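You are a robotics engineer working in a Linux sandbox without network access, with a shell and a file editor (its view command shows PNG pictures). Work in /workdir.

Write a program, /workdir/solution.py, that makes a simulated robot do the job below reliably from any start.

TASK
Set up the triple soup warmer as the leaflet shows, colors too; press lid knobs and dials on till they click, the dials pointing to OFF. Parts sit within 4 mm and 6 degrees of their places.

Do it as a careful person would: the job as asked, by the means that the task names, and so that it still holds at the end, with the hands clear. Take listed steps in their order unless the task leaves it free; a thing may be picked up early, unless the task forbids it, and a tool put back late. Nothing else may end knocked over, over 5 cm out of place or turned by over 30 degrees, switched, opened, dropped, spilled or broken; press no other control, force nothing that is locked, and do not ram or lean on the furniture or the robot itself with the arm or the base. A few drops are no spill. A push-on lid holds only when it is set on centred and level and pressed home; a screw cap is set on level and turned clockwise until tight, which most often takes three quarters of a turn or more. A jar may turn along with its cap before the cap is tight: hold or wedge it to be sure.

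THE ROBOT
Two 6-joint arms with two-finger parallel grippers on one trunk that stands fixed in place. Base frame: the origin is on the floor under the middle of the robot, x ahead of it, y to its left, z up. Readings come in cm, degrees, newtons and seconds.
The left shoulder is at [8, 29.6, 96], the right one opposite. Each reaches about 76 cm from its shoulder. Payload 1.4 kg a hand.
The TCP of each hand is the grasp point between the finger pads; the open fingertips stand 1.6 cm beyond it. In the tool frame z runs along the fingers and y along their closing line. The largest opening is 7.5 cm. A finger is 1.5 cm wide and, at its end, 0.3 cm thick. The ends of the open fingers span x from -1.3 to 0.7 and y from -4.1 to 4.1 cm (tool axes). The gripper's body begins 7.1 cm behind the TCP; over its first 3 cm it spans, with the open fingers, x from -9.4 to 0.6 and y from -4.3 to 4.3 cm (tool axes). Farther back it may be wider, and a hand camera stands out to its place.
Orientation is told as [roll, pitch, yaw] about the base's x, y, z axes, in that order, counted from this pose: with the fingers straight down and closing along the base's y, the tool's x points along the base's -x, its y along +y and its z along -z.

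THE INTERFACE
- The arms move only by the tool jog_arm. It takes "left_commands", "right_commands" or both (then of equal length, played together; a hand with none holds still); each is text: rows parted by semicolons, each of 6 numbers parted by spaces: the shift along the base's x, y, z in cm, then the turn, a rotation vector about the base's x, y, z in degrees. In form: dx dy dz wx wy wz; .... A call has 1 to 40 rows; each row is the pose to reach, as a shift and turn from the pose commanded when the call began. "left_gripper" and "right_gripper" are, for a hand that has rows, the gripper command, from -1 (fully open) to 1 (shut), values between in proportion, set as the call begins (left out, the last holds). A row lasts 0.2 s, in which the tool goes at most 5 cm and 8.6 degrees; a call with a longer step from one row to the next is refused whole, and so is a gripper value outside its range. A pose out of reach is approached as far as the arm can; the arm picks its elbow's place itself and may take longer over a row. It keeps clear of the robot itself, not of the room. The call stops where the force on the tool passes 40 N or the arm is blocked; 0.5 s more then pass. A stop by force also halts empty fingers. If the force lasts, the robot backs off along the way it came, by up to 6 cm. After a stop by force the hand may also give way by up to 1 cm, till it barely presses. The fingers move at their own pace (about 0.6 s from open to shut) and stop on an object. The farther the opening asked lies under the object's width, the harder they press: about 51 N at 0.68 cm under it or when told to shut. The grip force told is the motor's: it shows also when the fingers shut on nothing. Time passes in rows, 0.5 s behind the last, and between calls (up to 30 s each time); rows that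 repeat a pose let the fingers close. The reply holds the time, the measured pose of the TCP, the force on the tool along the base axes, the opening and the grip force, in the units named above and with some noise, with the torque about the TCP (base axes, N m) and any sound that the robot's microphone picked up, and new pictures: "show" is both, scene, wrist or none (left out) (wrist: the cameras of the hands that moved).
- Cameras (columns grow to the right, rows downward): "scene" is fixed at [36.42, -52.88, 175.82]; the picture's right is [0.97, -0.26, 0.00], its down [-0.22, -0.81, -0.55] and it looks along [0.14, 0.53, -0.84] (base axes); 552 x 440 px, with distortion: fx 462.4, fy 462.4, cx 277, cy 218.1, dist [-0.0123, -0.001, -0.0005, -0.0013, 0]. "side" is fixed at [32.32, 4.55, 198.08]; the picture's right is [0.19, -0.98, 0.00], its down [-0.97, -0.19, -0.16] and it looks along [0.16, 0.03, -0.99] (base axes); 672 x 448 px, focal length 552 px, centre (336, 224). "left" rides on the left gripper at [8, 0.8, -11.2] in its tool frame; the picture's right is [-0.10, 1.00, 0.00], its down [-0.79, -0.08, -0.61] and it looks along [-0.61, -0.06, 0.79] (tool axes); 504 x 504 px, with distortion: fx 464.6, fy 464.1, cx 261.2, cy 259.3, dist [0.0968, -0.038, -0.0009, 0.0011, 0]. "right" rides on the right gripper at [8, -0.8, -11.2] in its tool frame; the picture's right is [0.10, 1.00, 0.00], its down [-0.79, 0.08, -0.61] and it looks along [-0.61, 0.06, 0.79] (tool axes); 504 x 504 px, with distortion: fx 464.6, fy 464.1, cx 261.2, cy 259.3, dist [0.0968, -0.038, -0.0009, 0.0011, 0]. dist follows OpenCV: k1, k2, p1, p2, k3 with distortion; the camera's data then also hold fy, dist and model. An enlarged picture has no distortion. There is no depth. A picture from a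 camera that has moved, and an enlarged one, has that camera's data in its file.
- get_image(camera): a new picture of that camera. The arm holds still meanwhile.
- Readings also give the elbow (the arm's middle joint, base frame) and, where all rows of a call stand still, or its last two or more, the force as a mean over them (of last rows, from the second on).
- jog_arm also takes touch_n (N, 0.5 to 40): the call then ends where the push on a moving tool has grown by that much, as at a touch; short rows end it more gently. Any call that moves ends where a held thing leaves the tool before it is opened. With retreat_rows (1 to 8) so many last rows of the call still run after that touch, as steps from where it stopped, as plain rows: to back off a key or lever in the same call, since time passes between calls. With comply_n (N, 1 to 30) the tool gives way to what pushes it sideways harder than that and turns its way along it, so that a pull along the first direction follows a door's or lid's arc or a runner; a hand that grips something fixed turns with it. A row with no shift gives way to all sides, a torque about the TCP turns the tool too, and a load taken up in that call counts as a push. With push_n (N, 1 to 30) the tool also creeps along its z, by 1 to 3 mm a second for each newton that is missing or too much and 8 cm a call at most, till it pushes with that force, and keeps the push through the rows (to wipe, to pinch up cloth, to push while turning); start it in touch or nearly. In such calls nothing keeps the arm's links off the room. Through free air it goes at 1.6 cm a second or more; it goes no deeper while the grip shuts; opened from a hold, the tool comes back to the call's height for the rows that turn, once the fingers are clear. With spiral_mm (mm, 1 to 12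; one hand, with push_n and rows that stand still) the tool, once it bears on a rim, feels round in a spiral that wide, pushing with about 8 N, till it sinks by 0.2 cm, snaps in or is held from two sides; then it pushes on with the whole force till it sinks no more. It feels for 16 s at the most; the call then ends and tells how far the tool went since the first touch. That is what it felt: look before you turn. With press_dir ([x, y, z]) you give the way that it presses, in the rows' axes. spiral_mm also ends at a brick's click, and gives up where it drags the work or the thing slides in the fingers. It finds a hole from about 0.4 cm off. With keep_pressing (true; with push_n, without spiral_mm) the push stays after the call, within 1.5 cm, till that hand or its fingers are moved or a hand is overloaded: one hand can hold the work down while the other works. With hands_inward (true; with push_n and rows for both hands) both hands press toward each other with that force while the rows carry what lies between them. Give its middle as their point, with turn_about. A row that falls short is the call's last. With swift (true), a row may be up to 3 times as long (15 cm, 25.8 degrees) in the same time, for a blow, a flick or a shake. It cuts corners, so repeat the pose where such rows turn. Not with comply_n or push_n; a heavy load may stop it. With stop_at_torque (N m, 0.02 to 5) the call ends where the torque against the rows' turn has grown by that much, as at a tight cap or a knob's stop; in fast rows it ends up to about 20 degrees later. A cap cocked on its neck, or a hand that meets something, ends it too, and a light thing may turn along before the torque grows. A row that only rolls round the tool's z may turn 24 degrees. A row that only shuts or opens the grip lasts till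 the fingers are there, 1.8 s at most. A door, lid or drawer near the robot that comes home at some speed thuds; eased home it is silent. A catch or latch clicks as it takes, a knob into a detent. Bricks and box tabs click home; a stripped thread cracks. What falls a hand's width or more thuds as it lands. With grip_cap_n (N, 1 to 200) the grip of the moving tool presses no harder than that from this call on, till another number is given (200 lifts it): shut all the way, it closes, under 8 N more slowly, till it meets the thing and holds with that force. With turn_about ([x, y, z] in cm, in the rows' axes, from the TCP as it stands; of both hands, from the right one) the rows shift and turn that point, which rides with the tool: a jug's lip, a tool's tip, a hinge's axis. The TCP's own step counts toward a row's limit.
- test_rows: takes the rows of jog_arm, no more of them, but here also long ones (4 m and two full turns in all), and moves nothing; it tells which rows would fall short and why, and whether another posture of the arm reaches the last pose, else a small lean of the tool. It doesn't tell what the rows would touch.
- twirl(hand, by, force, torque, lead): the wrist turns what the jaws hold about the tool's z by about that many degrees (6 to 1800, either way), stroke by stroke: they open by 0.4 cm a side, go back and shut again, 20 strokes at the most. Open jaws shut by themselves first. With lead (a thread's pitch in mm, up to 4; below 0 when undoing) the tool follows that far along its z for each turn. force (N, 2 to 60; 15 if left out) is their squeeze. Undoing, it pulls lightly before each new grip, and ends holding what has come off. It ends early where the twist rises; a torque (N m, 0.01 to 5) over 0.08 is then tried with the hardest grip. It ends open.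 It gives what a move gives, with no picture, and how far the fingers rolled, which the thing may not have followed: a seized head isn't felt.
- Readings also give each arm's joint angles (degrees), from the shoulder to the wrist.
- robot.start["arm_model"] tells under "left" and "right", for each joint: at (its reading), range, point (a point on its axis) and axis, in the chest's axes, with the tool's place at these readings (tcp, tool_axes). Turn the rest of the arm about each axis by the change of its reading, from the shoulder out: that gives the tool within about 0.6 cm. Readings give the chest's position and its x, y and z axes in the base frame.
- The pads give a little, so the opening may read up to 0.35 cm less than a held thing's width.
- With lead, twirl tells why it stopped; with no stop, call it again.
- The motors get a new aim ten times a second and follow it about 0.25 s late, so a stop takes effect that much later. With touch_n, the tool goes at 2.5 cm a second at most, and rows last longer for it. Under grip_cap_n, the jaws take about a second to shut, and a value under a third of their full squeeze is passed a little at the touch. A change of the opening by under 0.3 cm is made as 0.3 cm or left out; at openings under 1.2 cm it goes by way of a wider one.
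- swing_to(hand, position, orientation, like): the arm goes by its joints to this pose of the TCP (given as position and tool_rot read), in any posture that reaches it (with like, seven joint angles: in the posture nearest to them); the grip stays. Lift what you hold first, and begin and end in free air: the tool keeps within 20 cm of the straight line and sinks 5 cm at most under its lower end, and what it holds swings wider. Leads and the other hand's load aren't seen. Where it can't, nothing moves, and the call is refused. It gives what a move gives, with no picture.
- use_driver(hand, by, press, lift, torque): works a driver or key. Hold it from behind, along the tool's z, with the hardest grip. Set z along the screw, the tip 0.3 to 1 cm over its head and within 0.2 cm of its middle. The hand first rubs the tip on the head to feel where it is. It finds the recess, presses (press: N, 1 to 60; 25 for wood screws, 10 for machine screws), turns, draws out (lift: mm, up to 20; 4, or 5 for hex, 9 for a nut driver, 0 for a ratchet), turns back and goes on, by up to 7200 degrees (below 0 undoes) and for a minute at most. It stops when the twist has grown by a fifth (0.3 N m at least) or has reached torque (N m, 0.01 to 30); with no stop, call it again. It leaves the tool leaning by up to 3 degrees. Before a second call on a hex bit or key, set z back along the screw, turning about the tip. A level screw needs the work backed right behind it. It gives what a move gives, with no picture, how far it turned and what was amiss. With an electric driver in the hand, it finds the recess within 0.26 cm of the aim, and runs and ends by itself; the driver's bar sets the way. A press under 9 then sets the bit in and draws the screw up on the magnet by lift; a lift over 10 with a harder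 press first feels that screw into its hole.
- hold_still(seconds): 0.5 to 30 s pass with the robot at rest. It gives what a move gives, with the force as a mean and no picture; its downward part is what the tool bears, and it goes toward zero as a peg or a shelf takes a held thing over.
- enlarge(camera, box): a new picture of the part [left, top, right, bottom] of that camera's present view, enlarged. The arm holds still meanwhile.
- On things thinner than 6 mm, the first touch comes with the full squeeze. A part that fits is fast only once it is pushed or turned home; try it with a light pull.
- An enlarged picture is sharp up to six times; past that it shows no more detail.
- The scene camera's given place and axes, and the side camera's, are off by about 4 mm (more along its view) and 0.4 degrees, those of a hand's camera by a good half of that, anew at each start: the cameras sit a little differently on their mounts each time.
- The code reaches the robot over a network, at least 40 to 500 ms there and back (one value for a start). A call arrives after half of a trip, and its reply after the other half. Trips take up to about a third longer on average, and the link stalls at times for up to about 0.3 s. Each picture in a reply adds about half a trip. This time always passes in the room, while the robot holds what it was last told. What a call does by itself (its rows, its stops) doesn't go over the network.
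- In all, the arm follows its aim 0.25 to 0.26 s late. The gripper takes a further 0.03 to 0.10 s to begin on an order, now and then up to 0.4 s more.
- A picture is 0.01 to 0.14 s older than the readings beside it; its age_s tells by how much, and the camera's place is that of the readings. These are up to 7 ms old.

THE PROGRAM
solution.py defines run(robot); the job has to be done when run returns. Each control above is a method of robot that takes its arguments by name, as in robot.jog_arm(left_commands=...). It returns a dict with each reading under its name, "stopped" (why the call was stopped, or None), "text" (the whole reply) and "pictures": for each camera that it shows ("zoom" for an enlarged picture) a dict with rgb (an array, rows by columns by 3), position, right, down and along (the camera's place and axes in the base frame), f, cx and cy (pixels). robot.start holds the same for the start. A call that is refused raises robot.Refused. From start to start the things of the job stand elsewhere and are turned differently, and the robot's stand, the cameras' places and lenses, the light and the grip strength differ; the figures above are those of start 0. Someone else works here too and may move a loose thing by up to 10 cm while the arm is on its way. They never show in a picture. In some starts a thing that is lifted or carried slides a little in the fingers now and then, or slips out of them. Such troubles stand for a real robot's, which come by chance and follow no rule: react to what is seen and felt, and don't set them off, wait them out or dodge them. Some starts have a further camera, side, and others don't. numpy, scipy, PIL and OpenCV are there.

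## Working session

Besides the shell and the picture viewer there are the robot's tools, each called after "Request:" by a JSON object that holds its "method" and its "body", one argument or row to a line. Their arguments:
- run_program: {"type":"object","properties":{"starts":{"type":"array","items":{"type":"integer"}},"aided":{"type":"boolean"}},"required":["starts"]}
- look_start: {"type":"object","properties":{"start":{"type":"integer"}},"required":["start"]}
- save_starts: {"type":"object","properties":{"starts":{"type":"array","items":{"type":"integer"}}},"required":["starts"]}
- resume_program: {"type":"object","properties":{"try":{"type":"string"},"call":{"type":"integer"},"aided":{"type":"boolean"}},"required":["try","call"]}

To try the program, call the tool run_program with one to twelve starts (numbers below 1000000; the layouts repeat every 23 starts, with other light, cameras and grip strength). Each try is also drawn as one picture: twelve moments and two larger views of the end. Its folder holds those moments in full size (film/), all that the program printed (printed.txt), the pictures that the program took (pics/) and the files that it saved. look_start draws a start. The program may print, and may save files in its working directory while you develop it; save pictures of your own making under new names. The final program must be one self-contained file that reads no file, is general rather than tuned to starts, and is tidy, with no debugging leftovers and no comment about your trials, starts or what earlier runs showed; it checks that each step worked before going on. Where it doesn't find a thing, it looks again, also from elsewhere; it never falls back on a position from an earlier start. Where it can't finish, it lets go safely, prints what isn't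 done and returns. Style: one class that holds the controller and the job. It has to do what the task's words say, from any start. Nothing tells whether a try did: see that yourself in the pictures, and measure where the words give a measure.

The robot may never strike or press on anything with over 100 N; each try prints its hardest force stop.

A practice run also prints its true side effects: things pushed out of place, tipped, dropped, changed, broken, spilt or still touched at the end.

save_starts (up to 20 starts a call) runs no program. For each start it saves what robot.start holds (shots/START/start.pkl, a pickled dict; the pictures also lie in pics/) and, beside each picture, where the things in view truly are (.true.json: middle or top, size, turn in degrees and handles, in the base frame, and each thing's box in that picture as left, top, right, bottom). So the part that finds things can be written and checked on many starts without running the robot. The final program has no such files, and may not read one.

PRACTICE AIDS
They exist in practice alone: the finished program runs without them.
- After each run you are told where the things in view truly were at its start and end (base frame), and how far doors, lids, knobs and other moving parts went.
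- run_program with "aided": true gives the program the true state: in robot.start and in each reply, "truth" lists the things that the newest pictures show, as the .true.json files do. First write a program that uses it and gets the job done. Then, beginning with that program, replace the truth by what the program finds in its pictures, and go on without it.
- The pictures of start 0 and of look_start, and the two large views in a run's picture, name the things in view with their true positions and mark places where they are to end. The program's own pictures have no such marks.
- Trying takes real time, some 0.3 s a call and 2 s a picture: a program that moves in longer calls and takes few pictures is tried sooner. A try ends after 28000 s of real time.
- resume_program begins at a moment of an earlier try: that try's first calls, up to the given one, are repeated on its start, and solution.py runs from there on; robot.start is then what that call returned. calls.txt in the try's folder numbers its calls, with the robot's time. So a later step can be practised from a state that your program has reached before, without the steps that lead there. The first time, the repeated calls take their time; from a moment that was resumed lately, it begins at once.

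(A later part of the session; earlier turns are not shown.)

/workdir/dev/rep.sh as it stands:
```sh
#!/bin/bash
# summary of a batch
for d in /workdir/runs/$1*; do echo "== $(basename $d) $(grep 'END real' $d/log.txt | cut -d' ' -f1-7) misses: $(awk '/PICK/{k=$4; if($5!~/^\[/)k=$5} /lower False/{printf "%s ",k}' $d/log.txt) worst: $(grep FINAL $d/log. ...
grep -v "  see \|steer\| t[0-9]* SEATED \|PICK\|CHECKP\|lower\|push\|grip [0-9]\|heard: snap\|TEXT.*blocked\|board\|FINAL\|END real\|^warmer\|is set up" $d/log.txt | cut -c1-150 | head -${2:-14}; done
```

Request:
{"method": "run_program", "body": {
  "starts": [117,119,120,121,122,123,124,125,126,127,128,129]
}}

```text
start 117: the program ran to its end; ended at 998 s after 477 calls; force stops 0; side effects: none; picture: runs/033_start117/film.png
truly, at the start (base frame, cm): warmer base middle [64.4, 18.4, 77.6], turned -89.0 degrees; small cream crock middle [65.5, 49.3, 78.4], turned -88.0 degrees; small crock lid middle [64.7, -12.9, 76.8], turned -90.0 degrees; lid rest middle [46.5, 36.4, 78.9], turned -91.0 degrees; potato soup marker middle [45.9, 1.4, 76.7], turned -91.0 degrees; small red crock middle [50.7, 62.5, 78.4], turned -88.0 degrees; small crock lid middle [50.3, -26.5, 76.8], turned -90.0 degrees; lid rest middle [46.4, 29.4, 78.9], turned -91.0 degrees; chili soup marker middle [46.2, 15.4, 76.7], turned -91.0 degrees; small green crock middle [65.1, 62.9, 78.4], turned -88.0 degrees; small crock lid middle [64.7, -26.5, 76.8], turned -90.0 degrees; lid rest middle [46.3, 22.4, 78.9], turned -91.0 degrees; pea soup marker middle [46.1, 8.4, 76.7], turned -91.0 degrees; steel spoon cup middle [51.1, 48.9, 78.8], turned -88.0 degrees; black lid knob middle [53.0, -8.7, 76.0],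 turned -90.0 degrees; white heat dial middle [47.0, -8.7, 75.7], turned -65.0 degrees
truly, at the end (base frame, cm): warmer base middle [64.4, 18.4, 77.6], turned -89.0 degrees; small cream crock middle [64.4, 32.1, 79.2], turned -110.0 degrees; small crock lid middle [64.6, 18.5, 84.1], turned -42.0 degrees; lid rest middle [71.6, 32.0, 83.1], turned -89.0 degrees; potato soup marker middle [54.9, 34.9, 79.5], turned -89.0 degrees; small red crock middle [64.6, 18.5, 79.2], turned -127.0 degrees; small crock lid middle [64.5, 32.1, 84.1], turned -29.0 degrees; lid rest middle [72.1, 5.1, 83.1], turned -89.0 degrees; chili soup marker middle [55.1, 21.4, 79.5], turned -89.0 degrees; small green crock middle [64.9, 4.8, 79.2], turned -132.0 degrees; small crock lid middle [65.0, 4.8, 84.1], turned -89.0 degrees; lid rest middle [71.8, 18.5, 83.1], turned -88.0 degrees; pea soup marker middle [55.3, 7.9, 79.5], turned -89.0 degrees; steel spoon cup middle [73.9, 11.8, 80.5], turned -121.0 degrees; black lid knob middle [64.5, 32.1, 86.2], turned -53.0 degrees; white heat dial middle [55.4, 14.8, 78.5], turned -88.0 degrees
['The warmer is set up.']

start 119: the program ran to its end; ended at 991 s after 482 calls; force stops 0; side effects: none; picture: runs/033_start119/film.png
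truly, at the start (base frame, cm): warmer base middle [64.8, 17.8, 77.6], turned -88.0 degrees; small cream crock middle [69.9, 52.6, 78.4], turned -77.0 degrees; small crock lid middle [63.7, -13.2, 76.8], turned -90.0 degrees; lid rest middle [44.9, 33.9, 78.9], turned -90.0 degrees; potato soup marker middle [44.9, -1.1, 76.7], turned -90.0 degrees; small red crock middle [52.8, 62.7, 78.4], turned -77.0 degrees; small crock lid middle [49.3, -26.8, 76.8], turned -90.0 degrees; lid rest middle [44.9, 26.9, 78.9], turned -90.0 degrees; chili soup marker middle [44.9, 12.9, 76.7], turned -90.0 degrees; small green crock middle [66.9, 65.9, 78.4], turned -77.0 degrees; small crock lid middle [63.7, -26.8, 76.8], turned -90.0 degrees; lid rest middle [44.9, 19.9, 78.9], turned -90.0 degrees; pea soup marker middle [44.9, 5.9, 76.7], turned -90.0 degrees; steel spoon cup middle [55.9, 49.4, 78.8], turned -77.0 degrees; black lid knob middle [52.0, -9.0, 76.0], turned -90.0 degrees; white heat dial middle [46.0, -9.0, 75.7], turned -65.0 degrees
truly, at the end (base frame, cm): warmer base middle [64.8, 17.8, 77.6], turned -88.0 degrees; small cream crock middle [64.5, 31.5, 79.2], turned -100.0 degrees; small crock lid middle [65.2, 17.9, 84.1], turned -41.0 degrees; lid rest middle [71.7, 31.5, 83.1], turned -88.0 degrees; potato soup marker middle [55.0, 34.2, 79.5], turned -88.0 degrees; small red crock middle [65.2, 17.9, 79.2], turned -115.0 degrees; small crock lid middle [64.6, 31.6, 84.1], turned -52.0 degrees; lid rest middle [72.8, 4.5, 83.1], turned -88.0 degrees; chili soup marker middle [55.4, 20.6, 79.5], turned -88.0 degrees; small green crock middle [65.7, 4.2, 79.2], turned -121.0 degrees; small crock lid middle [65.7, 4.2, 84.1], turned -87.0 degrees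; lid rest middle [72.2, 18.0, 83.1], turned -88.0 degrees; pea soup marker middle [55.9, 7.1, 79.5], turned -88.0 degrees; steel spoon cup middle [74.3, 11.3, 80.5], turned -110.0 degrees; black lid knob middle [64.6, 31.6, 86.2], turned -51.0 degrees; white heat dial middle [55.8, 14.0, 78.5], turned -87.0 degrees
['The warmer is set up.']

start 120: the program ran to its end; ended at 1150 s after 506 calls; force stops 0; side effects: none; picture: runs/033_start120/film.png
truly, at the start (base frame, cm): warmer base middle [64.3, 18.0, 77.6], turned -90.0 degrees; small cream crock middle [64.1, 53.2, 78.4], turned -82.0 degrees; small crock lid middle [63.5, -13.1, 76.8], turned -92.0 degrees; lid rest middle [44.9, 34.9, 78.9], turned -90.0 degrees; potato soup marker middle [44.7, -0.1, 76.7], turned -90.0 degrees; small red crock middle [47.9, 64.5, 78.4], turned -82.0 degrees; small crock lid middle [48.6, -26.1, 76.8], turned -92.0 degrees; lid rest middle [44.8, 27.9, 78.9], turned -90.0 degrees; chili soup marker middle [44.8, 13.9, 76.7], turned -90.0 degrees; small green crock middle [62.1, 66.6, 78.4], turned -82.0 degrees; small crock lid middle [63.0, -26.6, 76.8], turned -92.0 degrees; lid rest middle [44.8, 20.9, 78.9], turned -90.0 degrees; pea soup marker middle [44.7, 6.9, 76.7], turned -90.0 degrees; steel spoon cup middle [49.9, 51.1, 78.8], turned -82.0 degrees; black lid knob middle [52.0, -8.4, 76.0], turned -92.0 degrees; white heat dial middle [46.0, -8.2, 75.7], turned -67.0 degrees
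truly, at the end (base frame, cm): warmer base middle [64.3, 18.0, 77.6], turned -90.0 degrees; small cream crock middle [64.4, 31.6, 79.2], turned -112.0 degrees; small crock lid middle [64.5, 31.5, 84.1], turned -28.0 degrees; lid rest middle [71.8, 31.4, 83.1], turned -90.0 degrees; potato soup marker middle [55.1, 34.7, 79.5], turned -90.0 degrees; small red crock middle [64.6, 18.2, 79.2], turned -124.0 degrees; small crock lid middle [64.7, 18.1, 84.1], turned -61.0 degrees; lid rest middle [71.7, 4.5, 83.1], turned -90.0 degrees; chili soup marker middle [55.1, 21.2, 79.5], turned -90.0 degrees; small green crock middle [64.5, 4.4, 79.2], turned -133.0 degrees; small crock lid middle [64.7, 4.4, 84.1], turned -90.0 degrees; lid rest middle [71.7, 18.1, 83.1], turned -89.0 degrees; pea soup marker middle [55.1, 7.6, 79.5], turned -90.0 degrees; steel spoon cup middle [73.6, 11.3, 80.5], turned -114.0 degrees; black lid knob middle [64.5, 31.5, 86.2], turned -46.0 degrees; white heat dial middle [55.2, 28.1, 78.5], turned -89.0 degrees
['The warmer is set up.']

start 121: the program ran to its end; ended at 926 s after 471 calls; force stops 0; side effects: none; picture: runs/033_start121/film.png
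truly, at the start (base frame, cm): warmer base middle [64.8, 17.6, 77.6], turned -91.0 degrees; small cream crock middle [64.9, 53.9, 78.4], turned -80.0 degrees; small crock lid middle [63.7, -13.2, 76.8], turned -90.0 degrees; lid rest middle [44.4, 36.9, 78.9], turned -85.0 degrees; potato soup marker middle [47.2, 2.0, 76.7], turned -85.0 degrees; small red crock middle [48.3, 64.7, 78.4], turned -80.0 degrees; small crock lid middle [49.3, -26.8, 76.8], turned -90.0 degrees; lid rest middle [45.0, 29.9, 78.9], turned -85.0 degrees; chili soup marker middle [46.1, 16.0, 76.7], turned -85.0 degrees; small green crock middle [62.5, 67.3, 78.4], turned -80.0 degrees; small crock lid middle [63.7, -26.8, 76.8], turned -90.0 degrees; lid rest middle [45.5, 22.9, 78.9], turned -85.0 degrees; pea soup marker middle [46.7, 9.0, 76.7], turned -85.0 degrees; steel spoon cup middle [50.8, 51.3, 78.8], turned -80.0 degrees; black lid knob middle [52.0, -9.0, 76.0], turned -90.0 degrees; white heat dial middle [46.0, -9.0, 75.7], turned -65.0 degrees
truly, at the end (base frame, cm): warmer base middle [64.8, 17.6, 77.6], turned -91.0 degrees; small cream crock middle [65.4, 31.2, 79.2], turned -111.0 degrees; small crock lid middle [65.0, 17.5, 84.1], turned -49.0 degrees; lid rest middle [72.2, 17.5, 83.1], turned -91.0 degrees; potato soup marker middle [55.8, 34.4, 79.5], turned -91.0 degrees; small red crock middle [64.9, 17.5, 79.2], turned -137.0 degrees; small crock lid middle [65.4, 31.1, 84.1], turned -44.0 degrees; lid rest middle [72.4, 31.0, 83.1], turned -90.0 degrees; chili soup marker middle [55.6, 20.9, 79.5], turned -90.0 degrees; small green crock middle [65.0, 3.9, 79.2], turned -134.0 degrees; small crock lid middle [64.9, 4.0, 84.1], turned -82.0 degrees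; lid rest middle [72.1, 4.1, 83.1], turned -90.0 degrees; pea soup marker middle [55.5, 7.5, 79.5], turned -90.0 degrees; steel spoon cup middle [74.1, 10.7, 80.5], turned -107.0 degrees; black lid knob middle [65.4, 31.1, 86.2], turned -51.0 degrees; white heat dial middle [55.8, 27.8, 78.5], turned -90.0 degrees
['The warmer is set up.']

start 122: the program ran to its end; ended at 974 s after 470 calls; force stops 0; side effects: none; picture: runs/033_start122/film.png
truly, at the start (base frame, cm): warmer base middle [64.8, 18.8, 77.6], turned -92.0 degrees; small cream crock middle [66.1, 55.0, 78.4], turned -79.0 degrees; small crock lid middle [63.7, -13.2, 76.8], turned -90.0 degrees; lid rest middle [44.8, 37.4, 78.9], turned -90.0 degrees; potato soup marker middle [44.7, 2.4, 76.7], turned -90.0 degrees; small red crock middle [49.4, 65.7, 78.4], turned -79.0 degrees; small crock lid middle [49.3, -26.8, 76.8], turned -90.0 degrees; lid rest middle [44.8, 30.4, 78.9], turned -90.0 degrees; chili soup marker middle [44.7, 16.4, 76.7], turned -90.0 degrees; small green crock middle [63.6, 68.4, 78.4], turned -79.0 degrees; small crock lid middle [63.7, -26.8, 76.8], turned -90.0 degrees; lid rest middle [44.8, 23.4, 78.9], turned -90.0 degrees; pea soup marker middle [44.7, 9.4, 76.7], turned -90.0 degrees; steel spoon cup middle [51.9, 52.4, 78.8], turned -79.0 degrees; black lid knob middle [52.0, -9.0, 76.0], turned -90.0 degrees; white heat dial middle [46.0, -9.0, 75.7], turned -65.0 degrees
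truly, at the end (base frame, cm): warmer base middle [64.8, 18.8, 77.6], turned -92.0 degrees; small cream crock middle [65.6, 32.3, 79.2], turned -113.0 degrees; small crock lid middle [65.3, 18.9, 84.1], turned -45.0 degrees; lid rest middle [72.8, 32.0, 83.1], turned -92.0 degrees; potato soup marker middle [56.3, 35.9, 79.5], turned -93.0 degrees; small red crock middle [65.3, 18.9, 79.2], turned -131.0 degrees; small crock lid middle [65.6, 32.3, 84.1], turned -45.0 degrees; lid rest middle [72.3, 18.5, 83.1], turned -92.0 degrees; chili soup marker middle [55.7, 22.3, 79.5], turned -92.0 degrees; small green crock middle [64.7, 5.2, 79.2], turned -128.0 degrees; small crock lid middle [64.7, 5.3, 84.1], turned -68.0 degrees; lid rest middle [71.8, 5.0, 83.1], turned -92.0 degrees; pea soup marker middle [55.3, 8.8, 79.5], turned -92.0 degrees; steel spoon cup middle [73.9, 11.7, 80.5], turned -108.0 degrees; black lid knob middle [65.6, 32.3, 86.2], turned -46.0 degrees; white heat dial middle [56.1, 29.2, 78.5], turned -92.0 degrees
['The warmer is set up.']

start 123: the program ran to its end; ended at 1085 s after 497 calls; force stops 0; side effects: none; picture: runs/033_start123/film.png
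truly, at the start (base frame, cm): warmer base middle [64.7, 17.4, 77.6], turned -89.0 degrees; small cream crock middle [66.1, 52.8, 78.4], turned -82.0 degrees; small crock lid middle [63.7, -13.2, 76.8], turned -90.0 degrees; lid rest middle [46.1, 36.3, 78.9], turned -90.0 degrees; potato soup marker middle [45.9, 1.3, 76.7], turned -90.0 degrees; small red crock middle [50.1, 64.4, 78.4], turned -82.0 degrees; small crock lid middle [49.3, -26.8, 76.8], turned -90.0 degrees; lid rest middle [46.1, 29.3, 78.9], turned -90.0 degrees; chili soup marker middle [46.0, 15.3, 76.7], turned -90.0 degrees; small green crock middle [64.3, 66.3, 78.4], turned -82.0 degrees; small crock lid middle [63.7, -26.8, 76.8], turned -90.0 degrees; lid rest middle [46.0, 22.3, 78.9], turned -90.0 degrees; pea soup marker middle [45.9, 8.3, 76.7], turned -90.0 degrees; steel spoon cup middle [51.9, 50.9, 78.8], turned -82.0 degrees; black lid knob middle [52.0, -9.0, 76.0], turned -90.0 degrees; white heat dial middle [46.0, -9.0, 75.7], turned -65.0 degrees
truly, at the end (base frame, cm): warmer base middle [64.7, 17.4, 77.6], turned -89.0 degrees; small cream crock middle [64.6, 30.9, 79.2], turned -110.0 degrees; small crock lid middle [65.1, 17.4, 84.1], turned -47.0 degrees; lid rest middle [71.8, 31.0, 83.1], turned -89.0 degrees; potato soup marker middle [55.1, 33.9, 79.5], turned -88.0 degrees; small red crock middle [65.0, 17.5, 79.2], turned -122.0 degrees; small crock lid middle [64.7, 30.8, 84.1], turned -49.0 degrees; lid rest middle [72.5, 4.1, 83.1], turned -89.0 degrees; chili soup marker middle [55.5, 20.4, 79.5], turned -88.0 degrees; small green crock middle [65.5, 4.0, 79.2], turned -150.0 degrees; small crock lid middle [65.5, 3.9, 84.1], turned -105.0 degrees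; lid rest middle [72.2, 17.6, 83.1], turned -88.0 degrees; pea soup marker middle [55.7, 6.9, 79.5], turned -88.0 degrees; steel spoon cup middle [74.2, 10.8, 80.5], turned -113.0 degrees; black lid knob middle [64.7, 30.8, 86.2], turned -47.0 degrees; white heat dial middle [55.7, 13.7, 78.5], turned -88.0 degrees
['no hand can take the cream crock to its place', 'the red crock is off its place', 'The warmer is set up.']

start 124: the program ran to its end; ended at 980 s after 511 calls; force stops 0; side effects: none; picture: runs/033_start124/film.png
truly, at the start (base frame, cm): warmer base middle [64.8, 18.9, 77.6], turned -87.0 degrees; small cream crock middle [65.3, 50.2, 78.4], turned -93.0 degrees; small crock lid middle [63.7, -13.2, 76.8], turned -90.0 degrees; lid rest middle [46.1, 34.2, 78.9], turned -90.0 degrees; potato soup marker middle [45.8, -0.8, 76.7], turned -90.0 degrees; small red crock middle [51.7, 64.6, 78.4], turned -93.0 degrees; small crock lid middle [49.3, -26.8, 76.8], turned -90.0 degrees; lid rest middle [46.0, 27.2, 78.9], turned -90.0 degrees; chili soup marker middle [45.9, 13.2, 76.7], turned -90.0 degrees; small green crock middle [66.1, 63.7, 78.4], turned -93.0 degrees; small crock lid middle [63.7, -26.8, 76.8], turned -90.0 degrees; lid rest middle [46.0, 20.2, 78.9], turned -90.0 degrees; pea soup marker middle [45.9, 6.2, 76.7], turned -90.0 degrees; steel spoon cup middle [50.9, 51.0, 78.8], turned -93.0 degrees; black lid knob middle [52.0, -9.0, 76.0], turned -90.0 degrees; white heat dial middle [46.0, -9.0, 75.7], turned -65.0 degrees
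truly, at the end (base frame, cm): warmer base middle [64.8, 18.9, 77.6], turned -87.0 degrees; small cream crock middle [64.6, 32.5, 79.2], turned -113.0 degrees; small crock lid middle [64.6, 32.5, 84.1], turned -16.0 degrees; lid rest middle [71.6, 32.7, 83.1], turned -87.0 degrees; potato soup marker middle [54.8, 35.1, 79.5], turned -88.0 degrees; small red crock middle [65.1, 18.9, 79.2], turned -143.0 degrees; small crock lid middle [65.2, 18.9, 84.1], turned -56.0 degrees; lid rest middle [72.9, 5.7, 83.1], turned -88.0 degrees; chili soup marker middle [55.4, 21.7, 79.5], turned -87.0 degrees; small green crock middle [65.7, 5.3, 79.2], turned -129.0 degrees; small crock lid middle [65.7, 5.3, 84.1], turned -95.0 degrees; lid rest middle [72.2, 19.2, 83.1], turned -87.0 degrees; pea soup marker middle [56.1, 8.2, 79.5], turned -87.0 degrees; steel spoon cup middle [74.4, 12.6, 80.5], turned -127.0 degrees; black lid knob middle [64.6, 32.5, 86.2], turned -50.0 degrees; white heat dial middle [55.8, 15.1, 78.5], turned -86.0 degrees
["the lid isn't where it was", 'The warmer is set up.']

start 125: the program ran to its end; ended at 1104 s after 536 calls; force stops 0; side effects: none; picture: runs/033_start125/film.png
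truly, at the start (base frame, cm): warmer base middle [64.3, 18.0, 77.6], turned -90.0 degrees; small cream crock middle [62.6, 52.8, 78.4], turned -92.0 degrees; small crock lid middle [65.5, -13.4, 76.8], turned -92.0 degrees; lid rest middle [46.6, 35.8, 78.9], turned -89.0 degrees; potato soup marker middle [47.1, 0.8, 76.7], turned -89.0 degrees; small red crock middle [48.8, 67.0, 78.4], turned -92.0 degrees; small crock lid middle [50.5, -26.4, 76.8], turned -92.0 degrees; lid rest middle [46.7, 28.8, 78.9], turned -89.0 degrees; chili soup marker middle [46.9, 14.8, 76.7], turned -89.0 degrees; small green crock middle [63.2, 66.4, 78.4], turned -92.0 degrees; small crock lid middle [64.9, -27.0, 76.8], turned -92.0 degrees; lid rest middle [46.8, 21.8, 78.9], turned -89.0 degrees; pea soup marker middle [47.0, 7.8, 76.7], turned -89.0 degrees; steel spoon cup middle [48.2, 53.4, 78.8], turned -92.0 degrees; black lid knob middle [54.0, -8.7, 76.0], turned -92.0 degrees; white heat dial middle [48.0, -8.5, 75.7], turned -67.0 degrees
truly, at the end (base frame, cm): warmer base middle [64.3, 18.0, 77.6], turned -90.0 degrees; small cream crock middle [64.4, 31.3, 79.2], turned -112.0 degrees; small crock lid middle [64.5, 17.9, 84.1], turned -48.0 degrees; lid rest middle [71.8, 31.4, 83.1], turned -90.0 degrees; potato soup marker middle [55.1, 34.7, 79.5], turned -90.0 degrees; small red crock middle [64.4, 17.8, 79.2], turned -151.0 degrees; small crock lid middle [64.6, 31.4, 84.1], turned -48.0 degrees; lid rest middle [71.7, 4.4, 83.1], turned -90.0 degrees; chili soup marker middle [55.1, 21.2, 79.5], turned -90.0 degrees; small green crock middle [64.5, 4.4, 79.2], turned -52.0 degrees; small crock lid middle [64.6, 4.4, 84.1], turned -89.0 degrees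; lid rest middle [71.7, 18.0, 83.1], turned -90.0 degrees; pea soup marker middle [55.1, 7.7, 79.5], turned -90.0 degrees; steel spoon cup middle [73.7, 11.2, 80.5], turned -135.0 degrees; black lid knob middle [64.6, 31.4, 86.2], turned -47.0 degrees; white heat dial middle [55.2, 14.6, 78.5], turned -89.0 degrees
['the green crock slipped out of the fingers', 'The warmer is set up.']

start 126: the program ran to its end; ended at 915 s after 480 calls; force stops 0; side effects: none; picture: runs/033_start126/film.png
truly, at the start (base frame, cm): warmer base middle [64.3, 18.0, 77.6], turned -90.0 degrees; small cream crock middle [65.5, 49.6, 78.4], turned -98.0 degrees; small crock lid middle [63.7, -13.2, 76.8], turned -90.0 degrees; lid rest middle [44.9, 35.2, 78.9], turned -88.0 degrees; potato soup marker middle [46.3, 0.2, 76.7], turned -88.0 degrees; small red crock middle [53.0, 65.0, 78.4], turned -98.0 degrees; small crock lid middle [49.3, -26.8, 76.8], turned -90.0 degrees; lid rest middle [45.2, 28.2, 78.9], turned -88.0 degrees; chili soup marker middle [45.8, 14.2, 76.7], turned -88.0 degrees; small green crock middle [67.3, 63.1, 78.4], turned -98.0 degrees; small crock lid middle [63.7, -26.8, 76.8], turned -90.0 degrees; lid rest middle [45.5, 21.2, 78.9], turned -88.0 degrees; pea soup marker middle [46.1, 7.2, 76.7], turned -88.0 degrees; steel spoon cup middle [51.2, 51.5, 78.8], turned -98.0 degrees; black lid knob middle [52.0, -9.0, 76.0], turned -90.0 degrees; white heat dial middle [46.0, -9.0, 75.7], turned -65.0 degrees
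truly, at the end (base frame, cm): warmer base middle [64.3, 18.0, 77.6], turned -90.0 degrees; small cream crock middle [64.7, 31.6, 79.2], turned -115.0 degrees; small crock lid middle [64.7, 31.6, 84.1], turned -27.0 degrees; lid rest middle [71.8, 31.4, 83.1], turned -90.0 degrees; potato soup marker middle [55.1, 34.6, 79.5], turned -90.0 degrees; small red crock middle [64.7, 18.1, 79.2], turned -137.0 degrees; small crock lid middle [64.7, 18.1, 84.1], turned -60.0 degrees; lid rest middle [71.7, 4.5, 83.1], turned -90.0 degrees; chili soup marker middle [55.1, 21.1, 79.5], turned -90.0 degrees; small green crock middle [64.6, 4.4, 79.2], turned -143.0 degrees; small crock lid middle [64.6, 4.4, 84.1], turned -75.0 degrees; lid rest middle [71.7, 18.0, 83.1], turned -90.0 degrees; pea soup marker middle [55.2, 7.7, 79.5], turned -90.0 degrees; steel spoon cup middle [73.6, 11.2, 80.5], turned -130.0 degrees; black lid knob middle [64.7, 31.6, 86.2], turned -52.0 degrees; white heat dial middle [55.2, 28.1, 78.5], turned -90.0 degrees
['The warmer is set up.']

start 127: the program ran to its end; ended at 980 s after 461 calls; force stops 0; side effects: none; picture: runs/033_start127/film.png
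truly, at the start (base frame, cm): warmer base middle [64.5, 18.2, 77.6], turned -93.0 degrees; small cream crock middle [62.0, 53.6, 78.4], turned -93.0 degrees; small crock lid middle [63.7, -13.2, 76.8], turned -90.0 degrees; lid rest middle [45.0, 35.4, 78.9], turned -88.0 degrees; potato soup marker middle [46.0, 0.4, 76.7], turned -88.0 degrees; small red crock middle [48.3, 67.9, 78.4], turned -93.0 degrees; small crock lid middle [49.3, -26.8, 76.8], turned -90.0 degrees; lid rest middle [45.2, 28.4, 78.9], turned -88.0 degrees; chili soup marker middle [45.6, 14.4, 76.7], turned -88.0 degrees; small green crock middle [62.7, 67.2, 78.4], turned -93.0 degrees; small crock lid middle [63.7, -26.8, 76.8], turned -90.0 degrees; lid rest middle [45.4, 21.4, 78.9], turned -88.0 degrees; pea soup marker middle [45.8, 7.4, 76.7], turned -88.0 degrees; steel spoon cup middle [47.6, 54.3, 78.8], turned -93.0 degrees; black lid knob middle [52.0, -9.0, 76.0], turned -90.0 degrees; white heat dial middle [46.0, -9.0, 75.7], turned -65.0 degrees
truly, at the end (base frame, cm): warmer base middle [64.5, 18.2, 77.6], turned -93.0 degrees; small cream crock middle [65.3, 31.7, 79.2], turned -118.0 degrees; small crock lid middle [65.3, 31.7, 84.1], turned -30.0 degrees; lid rest middle [72.6, 31.3, 83.1], turned -92.0 degrees; potato soup marker middle [56.1, 35.3, 79.5], turned -93.0 degrees; small red crock middle [64.7, 18.3, 79.2], turned -143.0 degrees; small crock lid middle [64.8, 18.2, 84.1], turned -53.0 degrees; lid rest middle [71.4, 4.3, 83.1], turned -92.0 degrees; chili soup marker middle [55.4, 21.8, 79.5], turned -93.0 degrees; small green crock middle [64.0, 4.6, 79.2], turned -133.0 degrees; small crock lid middle [64.0, 4.6, 84.1], turned -78.0 degrees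; lid rest middle [72.0, 17.8, 83.1], turned -92.0 degrees; pea soup marker middle [54.9, 8.3, 79.5], turned -93.0 degrees; steel spoon cup middle [73.6, 11.1, 80.5], turned -125.0 degrees; black lid knob middle [65.3, 31.7, 86.2], turned -46.0 degrees; white heat dial middle [55.3, 15.2, 78.5], turned -92.0 degrees
['The warmer is set up.']

start 128: the program ran to its end; ended at 910 s after 485 calls; force stops 0; side effects: none; picture: runs/033_start128/film.png
truly, at the start (base frame, cm): warmer base middle [64.3, 18.0, 77.6], turned -90.0 degrees; small cream crock middle [63.7, 54.3, 78.4], turned -81.0 degrees; small crock lid middle [64.1, -13.1, 76.8], turned -92.0 degrees; lid rest middle [46.7, 35.5, 78.9], turned -93.0 degrees; potato soup marker middle [45.0, 0.6, 76.7], turned -93.0 degrees; small red crock middle [47.4, 65.6, 78.4], turned -81.0 degrees; small crock lid middle [49.2, -26.2, 76.8], turned -92.0 degrees; lid rest middle [46.4, 28.5, 78.9], turned -93.0 degrees; chili soup marker middle [45.7, 14.5, 76.7], turned -93.0 degrees; small green crock middle [61.7, 67.7, 78.4], turned -81.0 degrees; small crock lid middle [63.6, -26.7, 76.8], turned -92.0 degrees; lid rest middle [46.0, 21.5, 78.9], turned -93.0 degrees; pea soup marker middle [45.3, 7.5, 76.7], turned -93.0 degrees; steel spoon cup middle [49.4, 52.1, 78.8], turned -81.0 degrees; black lid knob middle [52.5, -8.5, 76.0], turned -92.0 degrees; white heat dial middle [46.6, -8.3, 75.7], turned -67.0 degrees
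truly, at the end (base frame, cm): warmer base middle [64.3, 18.0, 77.6], turned -90.0 degrees; small cream crock middle [64.6, 31.7, 79.2], turned -112.0 degrees; small crock lid middle [64.6, 18.2, 84.1], turned -45.0 degrees; lid rest middle [71.7, 31.5, 83.1], turned -89.0 degrees; potato soup marker middle [55.1, 34.6, 79.5], turned -90.0 degrees; small red crock middle [64.5, 18.1, 79.2], turned -132.0 degrees; small crock lid middle [64.7, 31.6, 84.1], turned -20.0 degrees; lid rest middle [71.8, 4.5, 83.1], turned -90.0 degrees; chili soup marker middle [55.1, 21.2, 79.5], turned -90.0 degrees; small green crock middle [64.6, 4.5, 79.2], turned -127.0 degrees; small crock lid middle [64.7, 4.5, 84.1], turned -90.0 degrees; lid rest middle [71.7, 18.0, 83.1], turned -90.0 degrees; pea soup marker middle [55.1, 7.7, 79.5], turned -90.0 degrees; steel spoon cup middle [73.6, 11.2, 80.5], turned -113.0 degrees; black lid knob middle [64.7, 31.6, 86.2], turned -44.0 degrees; white heat dial middle [55.2, 14.6, 78.5], turned -89.0 degrees
['The warmer is set up.']

start 129: the program ran to its end; ended at 1001 s after 455 calls; force stops 0; side effects: none; picture: runs/033_start129/film.png
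truly, at the start (base frame, cm): warmer base middle [64.3, 18.0, 77.6], turned -90.0 degrees; small cream crock middle [65.4, 50.6, 78.4], turned -91.0 degrees; small crock lid middle [63.7, -13.2, 76.8], turned -90.0 degrees; lid rest middle [44.7, 34.2, 78.9], turned -88.0 degrees; potato soup marker middle [45.9, -0.8, 76.7], turned -88.0 degrees; small red crock middle [51.3, 64.5, 78.4], turned -91.0 degrees; small crock lid middle [49.3, -26.8, 76.8], turned -90.0 degrees; lid rest middle [45.0, 27.2, 78.9], turned -88.0 degrees; chili soup marker middle [45.5, 13.2, 76.7], turned -88.0 degrees; small green crock middle [65.7, 64.2, 78.4], turned -91.0 degrees; small crock lid middle [63.7, -26.8, 76.8], turned -90.0 degrees; lid rest middle [45.2, 20.2, 78.9], turned -88.0 degrees; pea soup marker middle [45.7, 6.2, 76.7], turned -88.0 degrees; steel spoon cup middle [51.0, 50.9, 78.8], turned -91.0 degrees; black lid knob middle [52.0, -9.0, 76.0], turned -90.0 degrees; white heat dial middle [46.0, -9.0, 75.7], turned -65.0 degrees
truly, at the end (base frame, cm): warmer base middle [64.3, 18.0, 77.6], turned -90.0 degrees; small cream crock middle [64.4, 31.6, 79.2], turned -115.0 degrees; small crock lid middle [64.7, 18.1, 84.1], turned -44.0 degrees; lid rest middle [71.8, 18.0, 83.1], turned -89.0 degrees; potato soup marker middle [55.1, 34.7, 79.5], turned -90.0 degrees; small red crock middle [64.7, 18.1, 79.2], turned -140.0 degrees; small crock lid middle [64.6, 31.6, 84.1], turned -45.0 degrees; lid rest middle [71.7, 31.4, 83.1], turned -90.0 degrees; chili soup marker middle [55.1, 21.2, 79.5], turned -90.0 degrees; small green crock middle [64.7, 4.3, 79.2], turned -134.0 degrees; small crock lid middle [64.6, 4.4, 84.1], turned -90.0 degrees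; lid rest middle [71.7, 4.4, 83.1], turned -90.0 degrees; pea soup marker middle [55.1, 7.7, 79.5], turned -90.0 degrees; steel spoon cup middle [73.6, 11.1, 80.5], turned -122.0 degrees; black lid knob middle [64.6, 31.6, 86.2], turned -45.0 degrees; white heat dial middle [55.2, 28.1, 78.5], turned -89.0 degrees
['The warmer is set up.']
```

```bash
cd /workdir; cp -r src src_v6; dev/rep.sh 033 5 | cut -c1-140; n=$(grep -n "no hand can" runs/033_start123/log.txt | head -1 | cut -d: -f1); sed -n "$((n-40)),$((n+70))p" runs/033_start123/log.txt | grep -v "steer\|SEATED dial\|SEATED.*marker\|SEATED rest" | cut -c1-170
```

```text
== 033_start117 477 t986 END real 1223 cpu 210 misses: marker  worst: knob cream 0.22
464 t977 REVIEW
== 033_start119 482 t978 END real 1221 cpu 197 misses: rest cup  worst: lid cream 0.34
469 t969 REVIEW
== 033_start120 506 t1129 END real 1350 cpu 203 misses: dial dial marker cup  worst: crock cream 0.21
489 t1120 REVIEW
== 033_start121 471 t915 END real 1136 cpu 202 misses: marker  worst: crock red 0.21
458 t908 REVIEW
== 033_start122 470 t956 END real 1219 cpu 205 misses:  worst: crock red 0.21
453 t949 REVIEW
== 033_start123 497 t1073 END real 1278 cpu 241 misses:  worst: knob green 0.15
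no hand can take the cream crock to its place
277 t594 MISHAP in advance
277 t594 SEARCH cream crock [66.82 53.28 74.80 | 0.0 -0.0 8.0] tries 1
284 t612 LOCATE cream crock [66.82 53.28 75.  ] 14 ['scene', 'right', 'left'] cpu 16
      CAND 3.37 [66.82 53.27 74.80 | 0.0 0.1 7.9] lean 0 [(357, 0.85), (213, 0.79), (334, 0.8)]
== 033_start124 511 t967 END real 1230 cpu 249 misses: rest  worst: knob cream 0.19
the lid isn't where it was
350 t683 MISHAP in carry_out
351 t688 SEARCH lid [63.88 -13.13 74.79 | -0.0 -0.2 0.1] tries 1
359 t700 LOCATE lid [ 63.87 -13.15  75.  ] 14 ['scene', 'side', 'left', 'right'] cpu 14
      CAND 5.09 [64.50 -20.57 74.80 | -0.1 0.0 -0.0] lean 0 [(320, 0.94), (332, 0.97), (241, 0.79), (296, 0.85)]
== 033_start125 536 t1094 END real 1304 cpu 329 misses: rest  worst: crock cream 0.22
    TEXT 287 stopped in row 37 (left hand): the held thing left the tool; the commanded pose is now the measured one
the green crock slipped out of the fingers
289 t578 MISHAP in carry_out
290 t580 SEARCH green crock [70.30 14.09 95.06 | -0.4 -6.3 -46.3] tries 1
296 t593 LOCATE green crock [70.3  14.09 75.  ] 14 ['scene', 'left', 'right'] cpu 79
== 033_start126 480 t901 END real 1158 cpu 188 misses: dial  worst: crock red 0.21
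463 t893 REVIEW
== 033_start127 461 t965 END real 1184 cpu 203 misses:  worst: crock green 0.23
448 t955 REVIEW
== 033_start128 485 t898 END real 1142 cpu 215 misses:  worst: crock cream 0.22
468 t891 REVIEW
== 033_start129 455 t986 END real 1196 cpu 205 misses:  worst: crock green 0.26
442 t977 REVIEW
237 t505 PICK cream crock [50.67 64.80 74.80 | -0.1 -0.0 7.9] left cost 1.7 tilt 36 az 40->10 drop 0.1 to [64.09 36.36 83.17] final lean 0->0
240 t519   see left cr88 cr87 | cream crock [-7.21 6.79 0.81 | -0.0 0.0 -0.0] sd[0.17 0.17 0.01]
242 t522   see left cr72 cr88 | cream crock [-7.21 6.78 0.81 | -0.0 -0.0 -0.1] sd[0.17 0.17 0.01]
243 t524   grip 0 -> 1.04
245 t526   see left cr85 cr86 | cream crock [4.05 -4.88 6.66 | 41.2 -139.7 -11.0] sd[0.11 0.07 0.09] inhand [4.05 -4.88 6.66 | 41.2 -139.7 -11.0]
247 t537   see left cr64 wa93 cr73 | cream crock [-0.35 13.98 9.50 | 1.0 0.7 -23.7] sd[0.1  0.07 0.09] inhand [4.11 -4.87 6.64 | 41.2 -139.4 -11.0]
248 t537   see right re44 cr87 ma97 di92 ma91 wa91 cr81 | cream crock [-0.36 14.00 9.45 | 1.0 0.8 -23.7] sd[0.03 0.05 0.03] inhand [4.14 -4.87 6.64 | 41.2 -139.3 -11.0]
250 t540   see left cr81 wa98 cr91 | cream crock [-0.02 13.68 8.04 | 0.4 0.4 -24.0] sd[0.06 0.05 0.05] inhand [4.17 -4.86 6.65 | 41.2 -139.1 -10.9]
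251 t543   lower from [-0.04  0.02  1.31]
252 t545   lower True off [-0.2   0.18 -0.3   0.25  0.35  0.26] F [ 3.9 -0.6 -1.8]
252 t545   lower from [-0.2   0.18  4.55]
253 t547   lower True off [-0.13  0.11  0.14  0.41  0.08 -0.28] F [-0.1 -0.8 -1.9]
254 t548   grip 2.6 -> 2.63
256 t550   see left re63 wa89 cr90 | cream crock [-0.05 13.66 1.62 | 0.0 0.2 -26.4] sd[0.12 0.08 0.07]
257 t550   see scene re57 ma91 di87 cr95 ma61 wa78 cr86 | cream crock [-0.12 13.67 1.62 | 0.0 0.1 -26.4] sd[0.05 0.03 0.03]
257 t550 SEATED cream crock [-0.12 0.17 0.02 | 0.0 0.1 -26.4]
257 t550 CHECKPOINT crock real 660 cpu 114 21:40:20
257 t550 PICK green crock [64.98 66.80 74.79 | -0.1 -0.0 8.3] left cost 3.4 tilt 58 az 48->-14 drop 0.1 to [66.95  9.55 82.9 ] final lean 0->0
259 t559   see left cr72 | green crock [7.24 6.81 0.79 | -0.0 -0.0 0.5] sd[0.17 0.17 0.01]
261 t562   see left cr82 | green crock [7.23 6.81 0.79 | -0.0 -0.0 0.5] sd[0.17 0.17 0.01]
262 t564   grip 0 -> 1.17
264 t566   see left cr72 | green crock [6.23 -5.14 4.51 | 42.2 -116.8 -23.1] sd[0.12 0.1  0.06] inhand [6.23 -5.14 4.51 | 42.2 -116.8 -23.1]
267 t580   see left cu93 re53 cr68 | green crock [-0.26 -12.95 9.63 | 1.5 0.7 -55.7] sd[0.11 0.1  0.07] inhand [6.28 -5.14 4.43 | 42.3 -117.0 -23.1]
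268 t580   see scene re59 li77 re53 cu56 li90 ma69 wa85 cr69 | green crock [-0.15 -12.93 9.59 | 1.5 0.6 -55.8] sd[0.05 0.03 0.04] inhand [6.26 -5.14 4.47 | 42.3 -117.1 -2
270 t584   see left cu88 re48 cr72 | green crock [0.15 -13.30 8.28 | 0.8 -0.0 -55.6] sd[0.06 0.05 0.05] inhand [6.26 -5.14 4.45 | 42.3 -117.2 -23.1]
271 t587   lower from [0.09 0.1  1.46]
272 t588   lower True off [ 0.    0.07  0.18  0.19 -0.15 -0.09] F [ 0.3 -0.8 -2.2]
272 t588   lower from [0.   0.07 5.03]
273 t591   lower True off [ 0.06  0.07  0.1   0.16 -0.11 -0.13] F [-0.4  0.  -2.2]
274 t592   grip 2.6 -> 2.57
276 t594   see left re60 cu83 re42! wa81 cr93 | green crock [0.08 -13.41 1.64 | 0.0 0.1 -56.7] sd[0.15 0.12 0.05]
277 t594   see right re51 re59 cu58 di86 ma84 li93 wa80 cr94 | green crock [0.09 -13.42 1.65 | -0.1 0.1 -56.6] sd[0.03 0.05 0.02]
277 t594 SEATED green crock [0.09 0.08 0.05 | -0.1 0.1 -56.6]
277 t594 CHECKPOINT crock real 708 cpu 122 21:41:28
no hand can take the cream crock to its place
277 t594 MISHAP in advance
277 t594 CHECKPOINT crock real 708 cpu 122 21:41:30
277 t594 SEARCH cream crock [66.82 53.28 74.80 | 0.0 -0.0 8.0] tries 1
279 t605   see scene wa89 | crock tray [58.73 59.01 74.00 | -0.0 -0.0 7.9] sd[0.37 0.4  0.2 ]
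280 t605   see right wa65 ra75 di88 ma88 cr83 ma92 | crock tray [58.73 59.01 74.00 | -0.0 -0.0 7.9] sd[0.37 0.4  0.2 ]
281 t605   see scene wa86 cr94 ma84 
282 t605   see right wa67 cr92 ra81 di82 ma90 di90 
284 t612   see left wa93 cr82 
284 t612 LOCATE cream crock [66.82 53.28 75.  ] 14 ['scene', 'right', 'left'] cpu 16
      CAND 3.37 [66.82 53.27 74.80 | 0.0 0.1 7.9] lean 0 [(357, 0.85), (213, 0.79), (334, 0.8)]
      CAND 0.46 [67.51 52.73 82.01 | -3.5 178.0 -3.2] lean 177 [(158, 0.5), (60, 0.32), (170, 0.27)]
286 t633   see scene wa85 cr100 
287 t633   see right wa84 cr93 ma94 ma100 di97 
289 t638   see left wa93 cr91 
289 t638 LOCATE cream crock [66.84 53.27 79.35] 3 ['scene', 'right', 'left'] cpu 13
      CAND 3.37 [66.83 53.27 74.81 | 0.0 0.0 -0.0] lean 0 [(264, 0.83), (331, 0.81), (326, 0.78)]
      CAND 0.81 [66.73 53.55 82.07 | 0.9 180.0 0.0] lean 180 [(199, 0.44), (99, 0.44), (148, 0.44)]
289 t638 FOUND cream crock [66.83 53.27 74.81 | 0.0 0.0 -0.0] lean 0 pointer False tints [0.01 0.04 0.04]
289 t638 NOT SEATED cream crock [1.99 35.40 -0.77 | 0.0 0.1 -1.8]
289 t638 REVIEW
291 t656   see scene cr91 cr91 re62 re65 cu57 re79 wa85 | warmer [65.91 17.88 74.04 | 0.0 0.0 1.8] sd[0.2  0.21 0.07]
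292 t656   see left re70 cr91 re48 cr97 cu64 ma82 wa90 | warmer [65.92 17.87 74.04 | -0.0 0.1 1.8] sd[0.2  0.2  0.06]
293 t656   see right cr96 re53 cr93 re41! cu59 cr76 wa85 | warmer [65.95 17.83 74.00 | -0.0 0.0 1.8] sd[0.19 0.19 0.02]
294 t656   see scene wa88 re63 cr100 cr100 ma80 di97 di90 ma91 re64 cr93 | red crock [9.27 3.52 -2.06 | -0.2 0.3 -26.7] sd[0.04 0.03 0.03]
295 t656   see left wa90 re69 cu60 re33! ma80 di90 ma81 re73 cr96 | red crock [9.28 3.52 -2.06 | -0.2 0.3 -26.7] sd[0.04 0.03 0.03]
296 t656   see right wa80 cr82 ma91 ma87 di92 di92 ma95 re46 cr93 | red crock [9.27 3.52 -2.06 | -0.2 0.3 -26.7] sd[0.04 0.03 0.03]
296 t656 NOT SEATED red crock [-0.14 0.18 0.04 | 0.1 0.1 -26.3]
the red crock is off its place
297 t656   see scene cr93 wa86 cr93 re67 re60 li42! di95 ma85 re54 cu59 | cup [18.29 -3.56 -1.18 | -0.2 1.0 -28.8] sd[0.04 0.08 0.06]
298 t656   see left wa90 re47 cr91 cr98 di90 ma100 di96 ma83 re75 cu62 | cup [18.29 -3.56 -1.18 | -0.1 1.0 -28.8] sd[0.03 0.08 0.06]
299 t656   see right wa80 cr90 cr98 re43 ma80 cr67 di87 ma93 re59 cu78 | cup [18.28 -3.57 -1.19 | -0.2 1.1 -28.8] sd[0.03 0.08 0.06]
299 t656 SEATED cup [-0.11 -0.01 0.02 | -0.0 0.8 -28.3]
300 t656   see scene wa88 re63 li26! li44 di94 cr88 re68 cu63 cr92 | green crock [9.47 3.54 -2.00 | -0.1 0.2 -56.1] sd[0.06 0.03 0.04]
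301 t656   see left wa86 li84 ma91 di96 di91 ma83 re51 cu63 cr93 | green crock [9.47 3.55 -2.01 | -0.0 0.2 -56.1] sd[0.05 0.03 0.04]
302 t656   see right wa77 re56 re48 cr84 li95 di93 di84 ma85 re49 cu57 cr94 | green crock [9.47 3.55 -2.01 | -0.1 0.2 -56.1] sd[0.05 0.02 0.04]
302 t656 SEATED cup [-0.12 -0.00 0.02 | 0.0 0.9 -28.3]
302 t656 SEATED green crock [0.10 0.08 0.04 | -0.0 0.1 -56.5]
302 t656 CHECKPOINT crock real 788 cpu 167 21:44:37
302 t656 PICK red crock [65.38 31.51 75.63 | 0.1 0.1 -24.5] left cost 3.3 tilt 40 az 7->2 drop 0.1 to [65.19 22.96 83.14] final lean 0->0
304 t682   see left re74 wa97 cr93 | red crock [-0.14 13.69 1.64 | 0.1 0.1 -26.3] sd[0.01 0.01 0.01]
306 t684   see left wa95 re85 cr90 | red crock [-0.14 13.69 1.64 | 0.1 0.1 -26.3] sd[0.01 0.01 0.01]
307 t686   grip 0 -> 1.04
309 t689   see left wa89 cr69 | red crock [4.46 -4.93 6.16 | 39.7 -136.0 -12.6] sd[0.11 0.07 0.08] inhand [4.46 -4.93 6.16 | 39.7 -136.0 -12.6]
311 t696   see left re58 wa95 cr64 | red crock [0.01 0.46 9.77 | 1.0 -0.1 -31.7] sd[0.09 0.06 0.07] inhand [4.44 -4.91 6.16 | 39.8 -136.2 -12.4]
312 t696   see right re57 cr97 ma94 cu87 di97 ma98 wa89 cr77 | red crock [-0.02 0.47 9.69 | 1.1 0.5 -31.6] sd[0.03 0.05 0.03] inhand [4.51 -4.90 6.15 | 39.7 -135.7 -12.4]
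314 t700   see left re49 wa96 cr82 | red crock [-0.07 0.32 8.06 | 0.7 0.6 -31.8] sd[0.06 0.05 0.05] inhand [4.56 -4.89 6.16 | 39.8 -135.3 -12.4]
316 t704   lower from [-0.19  0.18  0.81]
317 t706   lower True off [-0.03  0.12 -0.09  0.37  0.11  0.13] F [ 2.7 -0.3 -3. ]
317 t706   lower from [-0.03  0.12  4.76]
318 t709   lower True off [-0.06  0.05  0.26  0.24  0.11  0.02] F [-0.2  0.4 -2.5]
319 t710   grip 2.6 -> 2.65
321 t712   see left re52 re73 cu77 wa92 cr95 | red crock [0.01 0.06 1.63 | -0.0 0.0 -32.8] sd[0.13 0.07 0.06]
322 t712   see scene re49 cr83 re60 ma79 di88 di85 wa81 cr89 | red crock [-0.02 0.07 1.64 | 0.0 0.0 -32.8] sd[0.06 0.03 0.03]
322 t712 SEATED red crock [-0.02 0.07 0.04 | 0.0 0.0 -32.8]
322 t712 CHECKPOINT crock real 839 cpu 178 21:45:53
322 t712 PICK cream crock [66.82 53.27 74.81 | -0.0 0.0 0.1] left cost 2.4 tilt 48 az 32->10 drop 0.1 to [64.   36.29 83.05] final lean 0->0
324 t721   see left cr95 | cream crock [66.81 53.27 74.81 | -0.0 0.0 0.2] sd[0.18 0.2  0.02]
```

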